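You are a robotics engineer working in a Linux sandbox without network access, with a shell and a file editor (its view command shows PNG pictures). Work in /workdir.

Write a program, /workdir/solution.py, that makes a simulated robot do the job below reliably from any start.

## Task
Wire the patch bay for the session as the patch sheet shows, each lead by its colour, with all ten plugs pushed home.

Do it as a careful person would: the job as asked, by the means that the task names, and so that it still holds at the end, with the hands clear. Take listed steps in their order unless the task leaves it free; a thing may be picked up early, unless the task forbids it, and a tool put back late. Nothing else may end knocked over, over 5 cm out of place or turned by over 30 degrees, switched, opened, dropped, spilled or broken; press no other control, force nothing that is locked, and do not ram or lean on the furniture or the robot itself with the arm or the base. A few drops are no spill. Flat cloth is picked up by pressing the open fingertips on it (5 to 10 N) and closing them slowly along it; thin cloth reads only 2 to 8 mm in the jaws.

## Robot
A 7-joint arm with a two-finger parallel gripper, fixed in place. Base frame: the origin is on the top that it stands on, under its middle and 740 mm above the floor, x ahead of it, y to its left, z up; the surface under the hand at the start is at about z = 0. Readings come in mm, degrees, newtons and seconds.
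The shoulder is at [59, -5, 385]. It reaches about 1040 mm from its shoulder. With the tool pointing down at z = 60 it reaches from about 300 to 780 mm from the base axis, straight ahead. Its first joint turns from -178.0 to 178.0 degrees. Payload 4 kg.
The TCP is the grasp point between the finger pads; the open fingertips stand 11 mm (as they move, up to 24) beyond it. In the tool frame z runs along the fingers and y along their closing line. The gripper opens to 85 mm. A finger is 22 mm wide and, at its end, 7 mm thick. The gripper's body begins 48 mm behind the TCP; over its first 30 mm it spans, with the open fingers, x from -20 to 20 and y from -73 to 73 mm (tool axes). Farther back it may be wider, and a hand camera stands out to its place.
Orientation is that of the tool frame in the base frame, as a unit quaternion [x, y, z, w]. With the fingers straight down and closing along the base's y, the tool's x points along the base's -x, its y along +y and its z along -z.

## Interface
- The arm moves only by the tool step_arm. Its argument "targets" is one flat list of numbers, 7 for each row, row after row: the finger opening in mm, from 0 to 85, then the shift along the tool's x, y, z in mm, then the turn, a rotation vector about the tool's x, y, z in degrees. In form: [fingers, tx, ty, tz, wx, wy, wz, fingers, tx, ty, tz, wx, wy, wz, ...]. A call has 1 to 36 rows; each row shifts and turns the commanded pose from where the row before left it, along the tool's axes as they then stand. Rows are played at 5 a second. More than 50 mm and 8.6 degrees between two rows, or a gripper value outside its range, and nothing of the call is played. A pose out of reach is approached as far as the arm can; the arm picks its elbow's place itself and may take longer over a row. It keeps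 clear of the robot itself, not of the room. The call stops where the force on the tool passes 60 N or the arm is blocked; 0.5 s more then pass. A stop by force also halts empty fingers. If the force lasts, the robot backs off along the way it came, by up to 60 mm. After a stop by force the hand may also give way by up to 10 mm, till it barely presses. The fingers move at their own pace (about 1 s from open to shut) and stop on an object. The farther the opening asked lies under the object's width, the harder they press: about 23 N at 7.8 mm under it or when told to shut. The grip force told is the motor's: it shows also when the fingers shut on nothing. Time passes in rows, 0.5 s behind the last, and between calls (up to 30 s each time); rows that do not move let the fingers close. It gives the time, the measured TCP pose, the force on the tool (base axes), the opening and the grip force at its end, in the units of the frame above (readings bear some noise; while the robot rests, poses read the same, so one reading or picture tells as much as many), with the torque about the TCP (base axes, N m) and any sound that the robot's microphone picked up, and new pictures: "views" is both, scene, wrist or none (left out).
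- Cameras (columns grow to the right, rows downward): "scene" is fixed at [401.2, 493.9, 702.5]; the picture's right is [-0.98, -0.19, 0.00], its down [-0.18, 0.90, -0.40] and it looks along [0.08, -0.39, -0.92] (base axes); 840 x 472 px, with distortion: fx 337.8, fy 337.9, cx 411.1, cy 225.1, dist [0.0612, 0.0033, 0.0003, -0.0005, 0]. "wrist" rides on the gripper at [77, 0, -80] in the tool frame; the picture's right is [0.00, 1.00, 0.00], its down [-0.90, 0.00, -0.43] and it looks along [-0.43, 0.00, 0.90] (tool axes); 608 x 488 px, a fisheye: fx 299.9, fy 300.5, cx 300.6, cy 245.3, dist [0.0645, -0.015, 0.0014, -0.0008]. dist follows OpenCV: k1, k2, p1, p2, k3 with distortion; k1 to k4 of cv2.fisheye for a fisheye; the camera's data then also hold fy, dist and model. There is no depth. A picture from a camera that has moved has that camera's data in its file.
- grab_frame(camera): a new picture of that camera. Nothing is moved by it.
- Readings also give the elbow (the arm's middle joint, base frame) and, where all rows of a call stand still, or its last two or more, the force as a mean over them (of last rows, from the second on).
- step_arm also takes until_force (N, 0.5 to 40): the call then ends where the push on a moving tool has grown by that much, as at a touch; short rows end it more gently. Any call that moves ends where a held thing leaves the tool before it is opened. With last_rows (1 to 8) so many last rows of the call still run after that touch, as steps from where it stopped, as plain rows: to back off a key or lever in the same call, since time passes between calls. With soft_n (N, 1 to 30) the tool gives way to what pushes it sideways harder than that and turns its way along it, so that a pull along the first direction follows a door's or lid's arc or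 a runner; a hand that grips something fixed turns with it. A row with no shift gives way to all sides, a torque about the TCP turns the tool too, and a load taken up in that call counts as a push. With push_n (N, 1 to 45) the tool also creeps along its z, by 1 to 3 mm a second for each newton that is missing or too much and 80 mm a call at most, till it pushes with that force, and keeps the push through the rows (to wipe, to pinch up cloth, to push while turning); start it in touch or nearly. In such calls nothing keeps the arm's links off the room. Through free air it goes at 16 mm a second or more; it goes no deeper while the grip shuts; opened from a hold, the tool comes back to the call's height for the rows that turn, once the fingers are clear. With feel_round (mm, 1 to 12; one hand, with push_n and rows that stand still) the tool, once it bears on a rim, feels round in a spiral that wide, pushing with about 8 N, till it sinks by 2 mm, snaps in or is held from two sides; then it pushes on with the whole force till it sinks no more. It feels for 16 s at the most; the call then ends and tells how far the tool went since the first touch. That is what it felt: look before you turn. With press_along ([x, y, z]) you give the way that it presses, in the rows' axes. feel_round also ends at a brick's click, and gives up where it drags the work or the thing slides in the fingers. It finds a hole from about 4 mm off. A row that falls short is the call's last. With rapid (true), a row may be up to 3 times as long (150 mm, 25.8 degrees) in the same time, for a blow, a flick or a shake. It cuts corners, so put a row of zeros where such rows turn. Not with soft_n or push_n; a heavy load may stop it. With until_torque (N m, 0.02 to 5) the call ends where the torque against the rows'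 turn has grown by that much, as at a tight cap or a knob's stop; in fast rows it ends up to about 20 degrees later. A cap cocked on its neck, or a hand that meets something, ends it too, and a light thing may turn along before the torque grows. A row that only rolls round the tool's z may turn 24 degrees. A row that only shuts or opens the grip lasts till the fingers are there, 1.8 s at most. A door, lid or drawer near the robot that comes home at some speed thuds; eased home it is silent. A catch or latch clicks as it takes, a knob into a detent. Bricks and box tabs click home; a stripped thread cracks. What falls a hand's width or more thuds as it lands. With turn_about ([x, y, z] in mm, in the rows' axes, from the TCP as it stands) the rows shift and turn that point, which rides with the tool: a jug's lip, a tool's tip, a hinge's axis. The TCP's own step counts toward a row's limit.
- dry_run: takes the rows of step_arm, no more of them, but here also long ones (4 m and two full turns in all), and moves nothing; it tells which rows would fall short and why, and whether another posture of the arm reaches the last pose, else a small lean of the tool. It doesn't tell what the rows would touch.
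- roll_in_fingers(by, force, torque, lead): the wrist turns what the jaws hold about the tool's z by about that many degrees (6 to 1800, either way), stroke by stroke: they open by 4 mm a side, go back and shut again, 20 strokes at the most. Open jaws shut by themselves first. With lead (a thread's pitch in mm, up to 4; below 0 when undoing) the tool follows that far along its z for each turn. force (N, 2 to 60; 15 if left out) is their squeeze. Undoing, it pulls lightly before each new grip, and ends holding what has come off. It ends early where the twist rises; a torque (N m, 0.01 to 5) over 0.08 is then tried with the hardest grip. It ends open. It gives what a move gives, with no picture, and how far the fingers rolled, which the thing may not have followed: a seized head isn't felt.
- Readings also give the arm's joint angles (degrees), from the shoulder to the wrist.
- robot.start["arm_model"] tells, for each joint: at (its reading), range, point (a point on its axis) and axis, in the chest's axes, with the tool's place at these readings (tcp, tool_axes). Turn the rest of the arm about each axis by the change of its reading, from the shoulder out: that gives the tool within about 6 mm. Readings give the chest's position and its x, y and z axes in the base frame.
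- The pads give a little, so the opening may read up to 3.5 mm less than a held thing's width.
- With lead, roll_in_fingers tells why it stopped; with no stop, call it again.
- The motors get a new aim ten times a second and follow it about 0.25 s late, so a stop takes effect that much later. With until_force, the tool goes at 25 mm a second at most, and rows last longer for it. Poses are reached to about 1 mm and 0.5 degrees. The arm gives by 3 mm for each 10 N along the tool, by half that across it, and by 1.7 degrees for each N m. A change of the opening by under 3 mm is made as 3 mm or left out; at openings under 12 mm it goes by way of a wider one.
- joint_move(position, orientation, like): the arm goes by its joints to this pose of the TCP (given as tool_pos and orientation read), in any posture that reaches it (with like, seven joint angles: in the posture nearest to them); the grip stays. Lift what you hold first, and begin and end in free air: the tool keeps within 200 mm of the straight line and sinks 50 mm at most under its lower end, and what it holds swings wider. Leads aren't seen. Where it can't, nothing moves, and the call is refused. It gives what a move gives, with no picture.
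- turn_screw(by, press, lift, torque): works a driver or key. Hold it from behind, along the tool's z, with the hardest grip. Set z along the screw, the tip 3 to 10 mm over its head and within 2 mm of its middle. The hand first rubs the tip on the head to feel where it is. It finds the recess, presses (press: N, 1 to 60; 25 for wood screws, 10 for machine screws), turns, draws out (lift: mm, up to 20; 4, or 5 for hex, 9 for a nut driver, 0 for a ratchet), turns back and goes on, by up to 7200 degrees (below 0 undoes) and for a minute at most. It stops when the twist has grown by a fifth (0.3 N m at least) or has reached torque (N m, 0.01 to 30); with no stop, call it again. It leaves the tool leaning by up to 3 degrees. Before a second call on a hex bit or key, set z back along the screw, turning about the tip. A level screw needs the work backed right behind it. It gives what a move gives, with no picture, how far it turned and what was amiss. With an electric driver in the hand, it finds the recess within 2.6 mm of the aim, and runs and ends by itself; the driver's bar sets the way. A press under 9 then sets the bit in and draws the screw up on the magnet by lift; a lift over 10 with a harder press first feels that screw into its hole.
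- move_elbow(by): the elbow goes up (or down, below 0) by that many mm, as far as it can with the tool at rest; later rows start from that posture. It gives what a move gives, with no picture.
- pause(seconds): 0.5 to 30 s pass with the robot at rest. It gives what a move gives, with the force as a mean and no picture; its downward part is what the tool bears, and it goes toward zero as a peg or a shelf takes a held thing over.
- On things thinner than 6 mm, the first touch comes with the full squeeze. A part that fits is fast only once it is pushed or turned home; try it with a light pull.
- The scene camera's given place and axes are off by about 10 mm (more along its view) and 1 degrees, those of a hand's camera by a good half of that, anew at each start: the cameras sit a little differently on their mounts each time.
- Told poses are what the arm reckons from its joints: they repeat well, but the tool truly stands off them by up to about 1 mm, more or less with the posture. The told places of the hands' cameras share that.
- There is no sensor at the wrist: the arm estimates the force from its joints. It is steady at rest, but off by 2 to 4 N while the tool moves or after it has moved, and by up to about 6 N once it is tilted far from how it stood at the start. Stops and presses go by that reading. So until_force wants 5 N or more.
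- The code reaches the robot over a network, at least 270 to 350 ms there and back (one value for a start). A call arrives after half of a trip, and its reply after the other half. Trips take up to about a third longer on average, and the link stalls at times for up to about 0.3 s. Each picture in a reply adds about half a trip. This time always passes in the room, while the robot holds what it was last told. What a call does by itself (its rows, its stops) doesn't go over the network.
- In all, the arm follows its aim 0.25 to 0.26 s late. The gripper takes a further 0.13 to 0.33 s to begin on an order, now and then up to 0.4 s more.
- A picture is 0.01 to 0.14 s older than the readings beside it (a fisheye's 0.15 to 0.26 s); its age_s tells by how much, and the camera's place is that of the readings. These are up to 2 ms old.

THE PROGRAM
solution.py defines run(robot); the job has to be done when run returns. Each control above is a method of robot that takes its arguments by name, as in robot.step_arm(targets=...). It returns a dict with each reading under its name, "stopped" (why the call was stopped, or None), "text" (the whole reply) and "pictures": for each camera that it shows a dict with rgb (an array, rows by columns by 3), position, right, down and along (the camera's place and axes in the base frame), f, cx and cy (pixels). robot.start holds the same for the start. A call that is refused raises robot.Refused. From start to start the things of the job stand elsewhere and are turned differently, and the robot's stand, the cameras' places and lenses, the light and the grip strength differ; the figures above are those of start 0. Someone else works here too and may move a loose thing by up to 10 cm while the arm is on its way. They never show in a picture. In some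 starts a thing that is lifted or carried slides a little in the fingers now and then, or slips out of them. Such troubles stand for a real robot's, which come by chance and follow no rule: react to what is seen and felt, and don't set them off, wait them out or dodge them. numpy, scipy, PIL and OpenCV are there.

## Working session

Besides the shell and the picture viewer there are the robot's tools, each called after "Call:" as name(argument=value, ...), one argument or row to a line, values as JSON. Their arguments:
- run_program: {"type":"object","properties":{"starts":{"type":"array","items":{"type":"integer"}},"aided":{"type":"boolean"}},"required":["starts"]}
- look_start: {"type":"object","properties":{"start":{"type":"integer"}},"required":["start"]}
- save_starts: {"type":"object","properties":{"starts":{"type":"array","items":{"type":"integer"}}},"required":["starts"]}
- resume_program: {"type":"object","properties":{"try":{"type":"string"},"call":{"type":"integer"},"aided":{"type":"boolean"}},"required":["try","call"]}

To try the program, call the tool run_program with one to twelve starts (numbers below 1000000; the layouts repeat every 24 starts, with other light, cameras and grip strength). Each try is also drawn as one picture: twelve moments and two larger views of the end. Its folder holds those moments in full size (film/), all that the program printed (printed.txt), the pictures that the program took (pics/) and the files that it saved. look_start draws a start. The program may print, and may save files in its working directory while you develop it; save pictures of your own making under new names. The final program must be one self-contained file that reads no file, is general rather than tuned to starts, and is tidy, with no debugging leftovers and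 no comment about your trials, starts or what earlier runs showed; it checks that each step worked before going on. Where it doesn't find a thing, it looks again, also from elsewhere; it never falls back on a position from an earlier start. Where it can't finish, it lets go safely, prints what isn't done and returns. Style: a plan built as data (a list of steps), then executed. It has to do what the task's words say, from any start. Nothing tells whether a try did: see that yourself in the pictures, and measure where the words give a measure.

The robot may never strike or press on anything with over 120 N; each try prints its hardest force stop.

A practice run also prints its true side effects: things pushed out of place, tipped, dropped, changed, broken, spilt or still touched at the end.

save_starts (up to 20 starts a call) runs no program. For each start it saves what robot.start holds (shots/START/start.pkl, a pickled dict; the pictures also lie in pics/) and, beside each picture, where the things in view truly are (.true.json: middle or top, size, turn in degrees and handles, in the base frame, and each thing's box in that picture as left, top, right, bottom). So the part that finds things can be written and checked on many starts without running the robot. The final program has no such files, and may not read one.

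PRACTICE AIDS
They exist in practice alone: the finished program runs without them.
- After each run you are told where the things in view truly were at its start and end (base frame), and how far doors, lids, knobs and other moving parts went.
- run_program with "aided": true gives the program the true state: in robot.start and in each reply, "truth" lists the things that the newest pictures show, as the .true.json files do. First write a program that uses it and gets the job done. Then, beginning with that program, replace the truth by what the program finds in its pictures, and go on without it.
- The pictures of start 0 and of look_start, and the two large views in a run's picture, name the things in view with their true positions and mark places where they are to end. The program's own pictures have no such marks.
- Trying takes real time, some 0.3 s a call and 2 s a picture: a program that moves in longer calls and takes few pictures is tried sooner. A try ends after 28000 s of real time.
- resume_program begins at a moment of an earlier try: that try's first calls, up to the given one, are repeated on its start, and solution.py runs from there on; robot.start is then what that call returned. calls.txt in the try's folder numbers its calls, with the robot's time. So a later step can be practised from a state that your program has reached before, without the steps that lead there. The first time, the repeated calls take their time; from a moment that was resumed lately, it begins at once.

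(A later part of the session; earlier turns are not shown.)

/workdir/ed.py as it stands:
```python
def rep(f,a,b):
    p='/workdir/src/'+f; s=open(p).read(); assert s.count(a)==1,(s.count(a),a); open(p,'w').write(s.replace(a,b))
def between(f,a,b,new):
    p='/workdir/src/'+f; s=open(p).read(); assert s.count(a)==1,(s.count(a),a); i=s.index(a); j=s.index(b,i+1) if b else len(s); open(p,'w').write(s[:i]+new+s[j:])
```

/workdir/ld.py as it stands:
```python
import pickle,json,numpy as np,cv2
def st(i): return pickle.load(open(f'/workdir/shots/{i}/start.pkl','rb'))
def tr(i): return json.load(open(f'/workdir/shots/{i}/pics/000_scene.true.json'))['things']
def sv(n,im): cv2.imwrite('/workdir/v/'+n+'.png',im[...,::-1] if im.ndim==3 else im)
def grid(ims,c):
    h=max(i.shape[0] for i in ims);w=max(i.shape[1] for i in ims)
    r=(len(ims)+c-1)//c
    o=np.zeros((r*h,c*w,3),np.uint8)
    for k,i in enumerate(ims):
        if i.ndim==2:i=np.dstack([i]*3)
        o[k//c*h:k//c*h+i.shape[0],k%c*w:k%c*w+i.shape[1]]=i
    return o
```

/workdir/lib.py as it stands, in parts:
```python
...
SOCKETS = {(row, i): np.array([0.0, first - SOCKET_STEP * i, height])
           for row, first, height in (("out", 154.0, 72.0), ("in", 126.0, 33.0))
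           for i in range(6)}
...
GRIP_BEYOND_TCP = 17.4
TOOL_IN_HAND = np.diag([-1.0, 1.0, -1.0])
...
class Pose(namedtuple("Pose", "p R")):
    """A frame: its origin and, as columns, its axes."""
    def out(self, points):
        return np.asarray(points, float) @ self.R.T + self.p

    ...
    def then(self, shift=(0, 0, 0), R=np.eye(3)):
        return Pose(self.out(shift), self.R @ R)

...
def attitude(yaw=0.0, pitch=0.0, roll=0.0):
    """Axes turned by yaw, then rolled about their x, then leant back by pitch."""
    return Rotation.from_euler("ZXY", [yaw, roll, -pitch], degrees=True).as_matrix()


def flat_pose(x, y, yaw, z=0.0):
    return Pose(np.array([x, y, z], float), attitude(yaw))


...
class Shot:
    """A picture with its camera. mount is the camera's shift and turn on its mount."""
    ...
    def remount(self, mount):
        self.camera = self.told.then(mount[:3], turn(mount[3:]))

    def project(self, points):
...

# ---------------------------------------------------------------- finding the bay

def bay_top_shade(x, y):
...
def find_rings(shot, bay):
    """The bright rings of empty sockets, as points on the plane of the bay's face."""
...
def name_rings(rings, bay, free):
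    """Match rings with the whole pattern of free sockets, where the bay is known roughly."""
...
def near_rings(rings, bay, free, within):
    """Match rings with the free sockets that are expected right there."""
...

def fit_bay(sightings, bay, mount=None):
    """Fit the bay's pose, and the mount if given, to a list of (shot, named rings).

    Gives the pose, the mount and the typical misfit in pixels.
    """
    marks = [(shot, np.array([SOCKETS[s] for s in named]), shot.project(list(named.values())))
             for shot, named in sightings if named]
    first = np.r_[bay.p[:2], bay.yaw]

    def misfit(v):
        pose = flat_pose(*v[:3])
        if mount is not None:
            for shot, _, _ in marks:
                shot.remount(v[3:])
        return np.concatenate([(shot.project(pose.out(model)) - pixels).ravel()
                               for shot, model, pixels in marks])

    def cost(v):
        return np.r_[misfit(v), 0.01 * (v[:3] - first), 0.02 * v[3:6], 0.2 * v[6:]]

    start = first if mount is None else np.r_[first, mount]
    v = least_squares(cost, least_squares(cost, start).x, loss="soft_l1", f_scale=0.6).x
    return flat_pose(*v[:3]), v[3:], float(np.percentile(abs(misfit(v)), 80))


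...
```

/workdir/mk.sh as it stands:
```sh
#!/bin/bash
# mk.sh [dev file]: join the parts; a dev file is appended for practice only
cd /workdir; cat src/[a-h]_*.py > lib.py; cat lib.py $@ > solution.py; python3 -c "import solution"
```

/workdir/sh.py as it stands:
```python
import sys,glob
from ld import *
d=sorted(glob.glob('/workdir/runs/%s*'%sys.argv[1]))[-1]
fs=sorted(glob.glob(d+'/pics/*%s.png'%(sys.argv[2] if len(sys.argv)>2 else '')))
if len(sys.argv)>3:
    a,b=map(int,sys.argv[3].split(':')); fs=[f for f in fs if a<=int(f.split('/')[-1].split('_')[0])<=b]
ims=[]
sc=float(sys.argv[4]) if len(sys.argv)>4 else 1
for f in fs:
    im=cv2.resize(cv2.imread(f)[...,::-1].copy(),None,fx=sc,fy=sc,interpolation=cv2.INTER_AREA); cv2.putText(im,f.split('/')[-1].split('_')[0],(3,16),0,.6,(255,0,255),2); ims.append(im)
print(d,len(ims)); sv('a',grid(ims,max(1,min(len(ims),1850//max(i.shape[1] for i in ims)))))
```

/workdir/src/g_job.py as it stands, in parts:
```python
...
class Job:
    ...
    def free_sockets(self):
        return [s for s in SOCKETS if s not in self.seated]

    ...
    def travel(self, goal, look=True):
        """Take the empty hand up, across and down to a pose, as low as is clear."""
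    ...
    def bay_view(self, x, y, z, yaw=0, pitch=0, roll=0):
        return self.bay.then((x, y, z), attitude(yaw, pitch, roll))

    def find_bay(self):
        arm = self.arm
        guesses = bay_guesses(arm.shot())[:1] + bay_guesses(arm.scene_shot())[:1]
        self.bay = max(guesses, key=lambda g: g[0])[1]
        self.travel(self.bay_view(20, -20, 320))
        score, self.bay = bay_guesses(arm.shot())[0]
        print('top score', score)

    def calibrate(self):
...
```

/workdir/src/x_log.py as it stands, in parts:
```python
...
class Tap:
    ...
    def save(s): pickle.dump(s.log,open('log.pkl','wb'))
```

```bash
cd /workdir && cat src/e_arm.py src/g_job.py src/x_log.py src/x3.py
```

```text
# ---------------------------------------------------------------- the arm

def wrist_of(hand):
    """From the shoulder to the wrist."""
    return hand.p + HAND_LENGTH * hand.R[:, 2] - SHOULDER


def in_reach(hand, spare=0.0):
    """Whether the arm, with its elbow up, can take the hand there."""
    wrist = wrist_of(hand)
    far = norm(wrist)
    if not WRIST_REACH[0] + spare <= far <= WRIST_REACH[1] - spare:
        return False
    along = (UPPER_ARM ** 2 + far ** 2 - FOREARM ** 2) / (2 * far)
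    across = unit(Z - wrist * wrist[2] / far ** 2)
    elbow = along * unit(wrist) + np.sqrt(UPPER_ARM ** 2 - along ** 2) * across
    return unit(elbow - wrist) @ hand.R[:, 2] > np.cos(np.radians(110))


def leant_into_reach(hand):
    """The pose itself, or with the hand leant as little as brings it into reach."""
    wrist = wrist_of(hand)
    axis = unit(np.cross(Z, wrist)) * (1 if norm(wrist) < np.mean(WRIST_REACH) else -1)
    for angle in np.arange(0, 60, 0.5):
        leant = Pose(hand.p, turn(axis * angle) @ hand.R)
        if in_reach(leant):
            return leant
    return hand


def winding(hand):
    """About where the last joint stands for this pose; it can't pass 180 degrees."""
    yaw = bearing(lean(hand.R[:, 2]).T @ hand.R[:, 0])
    return wrap(yaw - bearing(wrist_of(hand)) + 180)


def sweep(start, end, step, wound=None):
    """Poses along a straight line, turning the way that the last joint allows."""
    first, last = winding(start), winding(end)
    if wound is not None:
        first = wound + wrap(first - wound)
    spin = last - first + wrap(bearing(wrist_of(end)) - bearing(wrist_of(start)))
    yaw = bearing(lean(start.R[:, 2]).T @ start.R[:, 0])
    tilt = np.degrees(norm(end.R[:, 2] - start.R[:, 2]))
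    count = int(max(norm(end.p - start.p) / step, np.hypot(spin, tilt) / 7.5)) + 1
    between = [Pose(start.p + t * (end.p - start.p),
                    lean(unit(start.R[:, 2] + t * (end.R[:, 2] - start.R[:, 2])))
                    @ attitude(yaw + t * spin)) for t in np.arange(1, count) / count]
    return [leant_into_reach(pose) for pose in between] + [end]


def clearance(hands, boxes, opening=OPEN):
    """The least gap between the hand, at any of these poses, and the boxes."""
    centres, radii = hand_balls(opening)
    points = np.array([hand.out(centres) for hand in hands])
    return min(float((box.distance(points) - radii).min()) for box in boxes)


class Arm:
    """Moves the hand through poses, and keeps the newest readings."""

    def __init__(self, robot):
        self.robot = robot
        self.mount = np.zeros(6)
        self.opening = float(np.clip(robot.start["width"], 0, 85))
        self.sounds = ""
        self.read(robot.start)
        self.aim = self.hand

    def read(self, reply):
        tool = Rotation.from_quat(reply["orientation"]).as_matrix()
        self.hand = Pose(reply["tool_pos"] + GRIP_BEYOND_TCP * tool[:, 2], tool @ TOOL_IN_HAND)
        self.force = np.array(reply.get("mean force", reply["wrist_force"]), float)
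        self.width = reply["width"]
        self.joints = reply["joint angles"]
        self.sounds += " " + str(reply.get("heard", ""))
        self.picture = reply["pictures"].get("wrist")

    def rows_to(self, poses):
        rows, at = [], self.aim
        for pose in poses:
            shift, spin = pose.p - at.p, turn_of(at.R.T @ pose.R)
            parts = int(max(norm(shift) / 49, norm(spin) / 8.4)) + 1
            for k in range(parts):
                axes = at.R @ turn(spin * k / parts) @ TOOL_IN_HAND
                rows.append([self.opening, *(shift @ axes / parts), *(TOOL_IN_HAND @ spin / parts)])
            at = pose
        return rows

    def move(self, poses=(), opening=None, look=False, touching=False, guard=None):
        """Go through the poses, one to a row, and come to rest. False if it was stopped."""
        if opening is not None:
            self.opening = opening
        rows = self.rows_to(poses) + [[self.opening] + [0] * 6] * 2
        self.aim = poses[-1] if len(poses) else self.aim
        options = {"until_force": guard} if guard else {}
        for first in range(0, len(rows), 36):
            reply = self.robot.step_arm(
                targets=[float(v) for row in rows[first:first + 36] for v in row],
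                views="wrist" if look and first + 36 >= len(rows) else "none", **options)
            self.read(reply)
            if reply["stopped"]:
                self.aim = self.hand
                return False
        if touching:
            return True
        # In free air the hand rests where the robot aims, which keeps our reckoning true.
        shift, spin = self.hand.p - self.aim.p, turn_of(self.hand.R @ self.aim.R.T)
        trust = 1.0 if norm(shift) > 1.6 or norm(spin) > 0.8 else 0.25
        self.aim = Pose(self.aim.p + trust * shift, turn(trust * spin) @ self.aim.R)
        return norm(shift) < 12 and norm(spin) < 4

    def route(self, stops, step=45.0):
        """Poses from the present aim through the stops."""
        wound = self.joints[6] + self.joints[4] * np.cos(np.radians(self.joints[5]))
        poses = sweep(self.aim, stops[0], step, wound)
        for start, end in zip(stops, stops[1:]):
            poses += sweep(start, end, step)
        return poses

    def line(self, end, step):
        """Poses along a short straight line."""
        count = int(norm(end.p - self.aim.p) / step) + 1
        spin = turn_of(end.R @ self.aim.R.T)
        return [Pose(self.aim.p + t * (end.p - self.aim.p), turn(t * spin) @ self.aim.R)
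                for t in np.arange(1, count + 1) / count]

    def shot(self):
        """What the hand's camera sees now."""
        picture = self.picture or self.robot.grab_frame(camera="wrist")["pictures"]["wrist"]
        self.picture = None
        return Shot(picture, self.mount, self.hand, self.width)

    def scene_shot(self):
        return Shot(self.robot.grab_frame(camera="scene")["pictures"]["scene"])


# ---------------------------------------------------------------- the job

class Job:
    def __init__(self, robot):
        self.arm = Arm(robot)
        self.bay = None
        self.sheet = None
        self.seated = {}

    def free_sockets(self):
        return [s for s in SOCKETS if s not in self.seated]

    def obstacles(self):
        boxes = list(ROBOT_BOXES)
        if self.bay is not None:
            boxes.append(bay_box(self.bay))
            boxes.append(Box(self.bay, (200, -350, 0), (500, 350, 270)))
        return boxes

    def travel(self, goal, look=True):
        """Take the empty hand up, across and down to a pose, as low as is clear."""
        arm, boxes = self.arm, self.obstacles()
        goal = leant_into_reach(goal)
        wanted = min(12.0, clearance([arm.aim], boxes) - 1, clearance([goal], boxes) - 1)
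        for height in (TRAVEL_HEIGHT, 160, 220, 300, 350):
            stops = [leant_into_reach(pose.at_height(height)) for pose in (arm.aim, goal)
                     if pose.p[2] < height]
            if clearance(arm.route(stops + [goal], 12.0), boxes) >= wanted:
                return arm.move(arm.route(stops + [goal]), OPEN, look)
        return False

    def bay_view(self, x, y, z, yaw=0, pitch=0, roll=0):
        return self.bay.then((x, y, z), attitude(yaw, pitch, roll))

    def find_bay(self):
        arm = self.arm
        guesses = bay_guesses(arm.shot())[:1] + bay_guesses(arm.scene_shot())[:1]
        self.bay = max(guesses, key=lambda g: g[0])[1]
        self.travel(self.bay_view(20, -20, 320))
        score, self.bay = bay_guesses(arm.shot())[0]
        print('top score', score)

    def calibrate(self):
        arm, sightings = self.arm, []
        for view in ((-80, 0, 170, 0, 25), (-80, 70, 130, -40, 20), (-80, -100, 130, 40, 20),
                     (-15, -20, 125, 0, 0), (-70, -60, 80, 0, 30)):
            self.travel(self.bay_view(*view))
            shot = arm.shot()
            named = name_rings(find_rings(shot, self.bay), self.bay, self.free_sockets())
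            sightings.append((shot, named))
            self.bay, arm.mount, misfit = fit_bay(sightings, self.bay, arm.mount)
            print(len(named), self.bay.out([60, 0, 0]).round(1), round(self.bay.yaw - 90, 2), arm.mount.round(2), round(misfit, 2))

import pickle, time
class Tap:
    def __init__(s, robot):
        s.r=robot; s.start=robot.start; s.Refused=robot.Refused; s.log=[dict(robot.start)]; s.truth=robot.start.get('truth',[]); s.n=0; s.tag=''
    def __getattr__(s, name):
        def f(**k):
            o=getattr(s.r,name)(**k); s.n+=1
            s.log.append(dict({q:s.log[-1].get(q) for q in ('tool_pos','orientation','width')},**o,call=name,tag=s.tag,mount=s.job.arm.mount.copy(),bay=None if s.job.bay is None else tuple(s.job.bay),seated=dict(s.job.seated)))
            if 'truth' in o: s.truth=o['truth']
            if o.get('stopped'): print('   #',s.n,'STOP',o['stopped'],o.get('tool_pos'),o.get('wrist_force'),o.get('joint angles'))
            if o.get('heard') not in (None,'snap'): print('   #',s.n,'HEARD',o['heard'])
            return o
        return f
    def save(s): pickle.dump(s.log,open('log.pkl','wb'))
def run(robot):
    t=time.time()
    r=Tap(robot); j=Job(r); r.job=j
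    try:
        j.find_bay(); r.tag='cal'; j.calibrate()
        print([ (x['centre'],x['yaw']) for x in r.truth if x['name']=='patch bay'])
        r.tag='sheet'; print(j.travel(j.bay_view(130,0,330,0,15)))
        r.tag='survey'; P={}
        for y in (260,-330):
            print(j.travel(j.bay_view(20,y,250)), j.arm.joints)
            P.update({x['name']:x for x in r.truth if 'plug' in x['name']})
        r.tag='hover'
        for n in ('white plug','yellow plug'):
            x=P[n]; print(j.travel(flat_pose(*x['centre'][:2],x['yaw']+90,112)), j.arm.joints)
    finally:
        r.save(); print(time.time()-t)
```

```bash
cd /workdir && cat runs/011_start20/printed.txt; python3 sh.py 011_start20 wrist 1:7 0.75
```

```text
top score 0.7840829532969895
12 [ 473.3 -278.8    0. ] -228.33 [ 0.2  -4.37  5.66 -0.13 -0.4  -0.49] 0.05
0 [ 475.2 -277.     0. ] -228.33 [  0.03 -10.1    9.14  -0.25  -0.76  -0.93] 0.05
6 [ 464.2 -268.7    0. ] -221.71 [-43.57 -19.27  14.3   -2.19   4.54  -5.43] 2.13
12 [ 488.4 -245.7    0. ] -219.45 [-30.83 -30.52 -18.92  -0.05   0.59  -9.09] 12.76
9 [ 447.8 -284.7    0. ] -247.76 [ 85.21  29.46 -14.37   7.48 -18.64  11.72] 13.16
[([474.0, -282.0, 46.0], 132.0)]
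True
True [-43.4, 68.4, 4.9, 15.1, -4.5, 91.2, 66.7]
True [3.2, 10.8, -4.5, 124.4, 1.5, 44.6, 13.6]
True [-21.6, 37.2, -1.9, 140.4, 2.4, 29.1, 59.3]
True [-5.1, 34.8, -0.9, 123.8, 1.7, 21.3, 46.0]
42.66291069984436
/workdir/runs/011_start20 4
```

View /workdir/v/a.png

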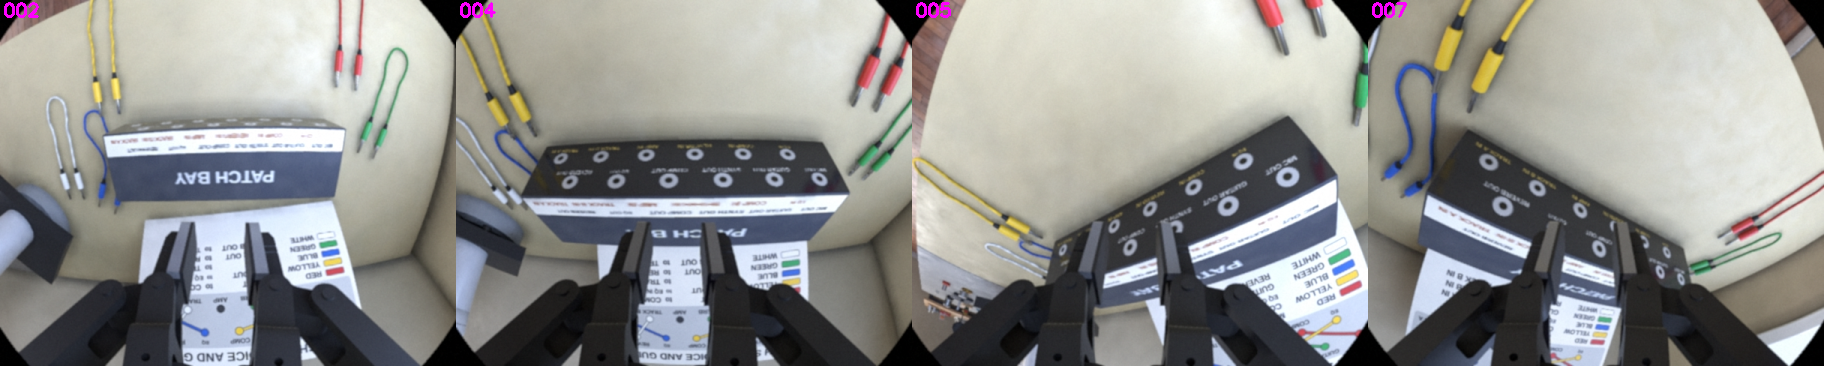

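```bash
cd /workdir && python3 - <<'E'
from ed import *
between('b_shot.py','def fit_bay(',None,'''def sighting(shot, named):
    """Named rings as (shot, their places on the bay, their pixels)."""
    return shot, np.array([SOCKETS[s] for s in named]), shot.project(list(named.values()))


def fit_bay(sightings, bay, mount=None):
    """Fit the bay's pose, and the mount if given: pose, mount and typical misfit in pixels."""
    def moved(v):
        return bay.then((*v[:2], 0), attitude(v[2]))

    def misfit(v):
        if mount is not None:
            for shot, _, _ in sightings:
                shot.remount(v[3:])
        return np.concatenate([(shot.project(moved(v).out(places)) - pixels).ravel()
                               for shot, places, pixels in sightings])

    def cost(v):
        return np.r_[misfit(v), 0.01 * v[:3], 0.02 * v[3:6], 0.2 * v[6:]]

    v = robust_fit(cost, np.zeros(3) if mount is None else np.r_[0, 0, 0, mount], 0.6)
    return moved(v), v[3:], float(np.percentile(abs(misfit(v)), 80))


''')
rep('b_shot.py','''# ---------------------------------------------------------------- finding the bay
''','''def robust_fit(cost, start, scale):
    """Least squares, in which misfits far over scale count for little."""
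    def shifted(v):
        return cost(start + v - 1)

    plain = least_squares(shifted, np.ones(len(start))).x
    return start + least_squares(shifted, plain, loss="soft_l1", f_scale=scale).x - 1


# ---------------------------------------------------------------- finding the bay
''')
E
./mk.sh
cat > lg.py <<'E'
import glob,pickle,numpy as np,cv2
from lib import *
from ld import *
def log(run):
    return pickle.load(open(sorted(glob.glob('/workdir/runs/%s'%run))[-1]+'/log.pkl','rb'))
def handof(e):
    tool=Rotation.from_quat(e['orientation']).as_matrix()
    return Pose(e['tool_pos']+GRIP_BEYOND_TCP*tool[:,2],tool@TOOL_IN_HAND)
def shot(e,mount=None):
    return Shot(e['pictures']['wrist'],e.get('mount',np.zeros(6)) if mount is None else mount,handof(e),e['width'])
def pics(L,tag=None): return [e for e in L if 'wrist' in e.get('pictures',{}) and (tag is None or e.get('tag')==tag)]
def truebay(T):
    b=[x for x in T if x['name']=='patch bay'][0]
    return flat_pose(*b['centre'][:2],b['yaw']+90).then((-60,0,0))
E
cat > t4.py <<'E'
from lg import *
for s in (3,5,14,20):
    L=log('011_start%d'%s); tb=truebay(L[0]['truth'])
    P=pics(L,'cal'); bay=Pose(*P[0]['bay']); S=[]; m=np.zeros(6)
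    print(s,tb.p.round(1),round(tb.yaw,1))
    for k,e in enumerate(P):
        sh=shot(e,m); r=find_rings(sh,bay)
        n=name_rings(r,bay,list(SOCKETS)) if k==0 else near_rings(r,bay,list(SOCKETS),20)
        if n: S.append(sighting(sh,n))
        bay,m,f=fit_bay(S,bay,m)
        print('  ',len(r),len(n),bay.p.round(1),round(bay.yaw,2),m.round(2),round(f,2))
E
python3 t4.py
```

```text
Traceback (most recent call last):
  File "/workdir/t4.py", line 3, in <module>
    L=log('011_start%d'%s); tb=truebay(L[0]['truth'])
                               ~~~~~~~^^^^^^^^^^^^^^^
  File "/workdir/lg.py", line 13, in truebay
    b=[x for x in T if x['name']=='patch bay'][0]
      ~~~~~~~~~~~~~~~~~~~~~~~~~~~~~~~~~~~~~~~~^^^
IndexError: list index out of range
```

```bash
cd /workdir && python3 - <<'E'
from lg import *
for s in (3,5,14,20):
    L=log('011_start%d'%s)
    print([ [x['name'] for x in e.get('truth',[])] for e in L][:4])
print(L[1]['truth'][:4])
E
cat >> lg.py <<'E'
def alltruth(L):
    T={}
    for e in L[::-1]:
        for x in e.get('truth',[]): T[x['name']]=x
    return list(T.values())
E
sed -i "s/L\[0\]\['truth'\]/alltruth(L)/" t4.py; python3 t4.py
```

```text
[['red patch lead', 'red plug', 'red plug', 'yellow patch lead', 'yellow plug', 'yellow plug', 'blue patch lead', 'blue plug', 'blue plug', 'green patch lead', 'green plug', 'green plug', 'white patch lead', 'white plug', 'white plug', 'patch sheet'], ['red patch lead', 'red plug', 'red plug', 'yellow patch lead', 'yellow plug', 'yellow plug', 'blue patch lead', 'blue plug', 'blue plug', 'green patch lead', 'green plug', 'green plug', 'white patch lead', 'white plug', 'white plug', 'patch sheet'], ['red patch lead', 'red plug', 'red plug', 'yellow patch lead', 'yellow plug', 'yellow plug', 'blue patch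 lead', 'blue plug', 'blue plug', 'green patch lead', 'green plug', 'green plug', 'white patch lead', 'white plug', 'white plug', 'patch bay'], ['red patch lead', 'red plug', 'red plug', 'yellow patch lead', 'yellow plug', 'yellow plug', 'blue patch lead', 'blue plug', 'blue plug', 'green patch lead', 'green plug', 'green plug', 'white patch lead', 'white plug', 'white plug', 'patch bay']]
[['red patch lead', 'yellow patch lead', 'yellow plug', 'yellow plug', 'blue patch lead', 'blue plug', 'blue plug', 'green patch lead', 'green plug', 'green plug', 'white patch lead', 'white plug', 'white plug'], ['red patch lead', 'yellow patch lead', 'yellow plug', 'yellow plug', 'blue patch lead', 'blue plug', 'blue plug', 'green patch lead', 'green plug', 'green plug', 'white patch lead', 'white plug', 'white plug'], ['red patch lead', 'red plug', 'yellow patch lead', 'yellow plug', 'yellow plug', 'blue patch lead', 'blue plug', 'blue plug', 'green patch lead', 'green plug', 'green plug', 'white patch lead', 'white plug', 'white plug', 'patch bay', 'patch sheet'], ['red patch lead', 'red plug', 'yellow patch lead', 'yellow plug', 'yellow plug', 'blue patch lead', 'blue plug', 'blue plug', 'green patch lead', 'green plug', 'green plug', 'white patch lead', 'white plug', 'white plug', 'patch bay', 'patch sheet']]
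[['red patch lead', 'red plug', 'red plug', 'yellow patch lead', 'yellow plug', 'yellow plug', 'blue patch lead', 'blue plug', 'blue plug', 'green patch lead', 'green plug', 'green plug', 'white patch lead', 'white plug', 'white plug', 'patch sheet'], ['red patch lead', 'red plug', 'red plug', 'yellow patch lead', 'yellow plug', 'yellow plug', 'blue patch lead', 'blue plug', 'blue plug', 'green patch lead', 'green plug', 'green plug', 'white patch lead', 'white plug', 'white plug', 'patch sheet'], ['red patch lead', 'red plug', 'yellow patch lead', 'yellow plug', 'yellow plug', 'blue patch lead', 'blue plug', 'blue plug', 'green patch lead', 'green plug', 'green plug', 'white patch lead', 'white plug', 'white plug', 'patch bay', 'patch sheet'], ['red patch lead', 'red plug', 'yellow patch lead', 'yellow plug', 'yellow plug', 'blue patch lead', 'blue plug', 'blue plug', 'green patch lead', 'green plug', 'green plug', 'white patch lead', 'white plug', 'white plug', 'patch bay', 'patch sheet']]
[['red patch lead', 'red plug', 'red plug', 'yellow patch lead', 'yellow plug', 'yellow plug', 'blue patch lead', 'blue plug', 'blue plug', 'green patch lead', 'green plug', 'green plug', 'white patch lead', 'white plug', 'white plug', 'patch bay'], ['red patch lead', 'red plug', 'red plug', 'yellow patch lead', 'yellow plug', 'yellow plug', 'blue patch lead', 'blue plug', 'blue plug', 'green patch lead', 'green plug', 'green plug', 'white patch lead', 'white plug', 'white plug', 'patch bay'], ['red patch lead', 'red plug', 'red plug', 'yellow patch lead', 'yellow plug', 'yellow plug', 'blue patch lead', 'blue plug', 'blue plug', 'green patch lead', 'green plug', 'green plug', 'white patch lead', 'white plug', 'white plug', 'patch bay'], ['red patch lead', 'red plug', 'red plug', 'yellow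 patch lead', 'yellow plug', 'yellow plug', 'blue patch lead', 'blue plug', 'blue plug', 'green patch lead', 'green plug', 'green plug', 'white patch lead', 'white plug', 'white plug', 'patch bay']]
[{'name': 'red patch lead', 'centre': [843.0, -273.0, 3.0], 'corners': [[888.0, -214.0, 3.0], [763.0, -309.0, 7.0], [789.0, -342.0, 7.0], [906.0, -237.0, 3.0]], 'top_z': 7.0}, {'name': 'red plug', 'centre': [759.0, -366.0, 7.0], 'size': [14.0, 14.0, 80.0], 'yaw': 128.0, 'tilt': 90, 'foot_top_z': [0.0, 14.0]}, {'name': 'red plug', 'centre': [733.0, -333.0, 7.0], 'size': [14.0, 14.0, 80.0], 'yaw': 128.0, 'tilt': 90, 'foot_top_z': [0.0, 14.0]}, {'name': 'yellow patch lead', 'centre': [510.0, 44.0, 3.0], 'corners': [[557.0, 102.0, 3.0], [433.0, 1.0, 7.0], [462.0, -30.0, 7.0], [576.0, 86.0, 3.0]], 'top_z': 7.0}]
3 [542.5 190.2   0. ] -104.0
   12 12 [542.4 193.4   0. ] -103.76 [-1.25  1.13  0.53  0.64 -0.19 -0.17] 0.04
   6 6 [542.9 190.3   0. ] -103.54 [-0.76  2.69  2.77  0.57 -0.02 -0.31] 0.06
   5 5 [542.5 190.6   0. ] -103.85 [-0.22  3.43  2.41  0.75 -0.27 -0.14] 0.22
   11 11 [542.3 190.7   0. ] -103.82 [-0.43  3.52  2.41  0.77 -0.25 -0.11] 0.25
   8 8 [542.3 190.8   0. ] -103.59 [-1.27  3.49  2.41  0.77 -0.06 -0.31] 0.28
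5 [ 571.3 -192.1    0. ] -142.0
   12 12 [ 569.9 -194.7    0. ] -142.05 [-0.31  3.47 -3.36 -0.45 -0.1  -0.1 ] 0.07
   6 6 [ 570.  -191.7    0. ] -141.09 [-5.48  2.63 -4.41 -0.38  0.59 -0.74] 0.16
   5 5 [ 570.2 -191.5    0. ] -141.3 [-4.98  2.6  -4.68 -0.35  0.45 -0.6 ] 0.14
   12 12 [ 570.4 -191.4    0. ] -141.62 [-2.98  3.64 -4.69 -0.09  0.05 -0.36] 0.32
   8 8 [ 570.6 -191.4    0. ] -141.69 [-3.16  2.51 -4.83 -0.34  0.1  -0.3 ] 0.4
14 [ 539.4 -199.6    0. ] -135.0
   12 12 [ 542.8 -200.9    0. ] -134.46 [ 0.33  0.25  0.94  0.21 -0.11 -0.14] 0.07
   6 6 [ 537.3 -199.1    0. ] -134.33 [-5.1   1.81  3.14  0.19 -0.02 -0.24] 0.11
   5 5 [ 537.2 -199.4    0. ] -134.07 [-6.    1.56  3.24  0.08  0.22 -0.4 ] 0.13
   12 12 [ 537.2 -199.1    0. ] -134.59 [-2.76  3.63  2.99  0.57 -0.48 -0.04] 0.62
   8 8 [ 537.1 -199.1    0. ] -134.62 [-3.22  3.62  2.9   0.55 -0.37 -0.01] 0.57
20 [ 518.6 -241.9    0. ] -138.0
   12 12 [ 518.1 -238.9    0. ] -138.33 [ 0.2  -4.37  5.66 -0.13 -0.4  -0.49] 0.05
   6 6 [ 518.9 -242.3    0. ] -138.02 [ 2.42 -3.48  7.02 -0.16 -0.16 -0.69] 0.1
   5 5 [ 518.6 -242.3    0. ] -137.92 [ 1.94 -3.12  7.09 -0.11 -0.09 -0.78] 0.12
   10 10 [ 518.6 -242.1    0. ] -138.25 [ 3.55 -2.33  7.08  0.08 -0.45 -0.56] 0.33
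   7 7 [ 518.6 -242.2    0. ] -138.27 [ 3.26 -2.58  7.05  0.02 -0.38 -0.53] 0.33
```

```bash
cd /workdir && python3 - <<'E'
from ed import *
between('g_job.py','    def calibrate(',None,'''    def calibrate(self):
        arm, sightings = self.arm, []
        for view in ((-80, 0, 170, 0, 25), (-100, 70, 130, -50, 15), (-60, -14, 112, 0, 0),
                     (-100, -100, 130, 50, 15)):
            self.travel(self.bay_view(*view))
            shot = arm.shot()
            rings = find_rings(shot, self.bay)
            named = (near_rings(rings, self.bay, self.free_sockets(), 20) if sightings
                     else name_rings(rings, self.bay, self.free_sockets()))
            if named:
                sightings.append(sighting(shot, named))
            self.bay, arm.mount, misfit = fit_bay(sightings, self.bay, arm.mount)
            print(len(named), self.bay.out([60, 0, 0]).round(1), round(self.bay.yaw - 90, 2), arm.mount.round(2), round(misfit, 2))

''')
E
cat > src/x3.py <<'E'
def run(robot):
    t=time.time()
    r=Tap(robot); j=Job(r); r.job=j
    try:
        j.find_bay(); r.tag='cal'; j.calibrate()
        r.tag='sheet'; j.travel(j.bay_view(130,0,330,0,15))
        r.tag='survey'; P={}
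        for y in (200,-300):
            j.travel(j.bay_view(-20,y,250))
            P.update({x['name']:x for x in r.truth if 'plug' in x['name']})
        r.tag='hover'
        for n in ('white plug','blue plug'):
            x=P[n]; j.travel(flat_pose(*x['centre'][:2],x['yaw']+90,112))
    finally:
        r.save()
E
./mk.sh src/x_log.py src/x3.py
```

```text
(no output)
```

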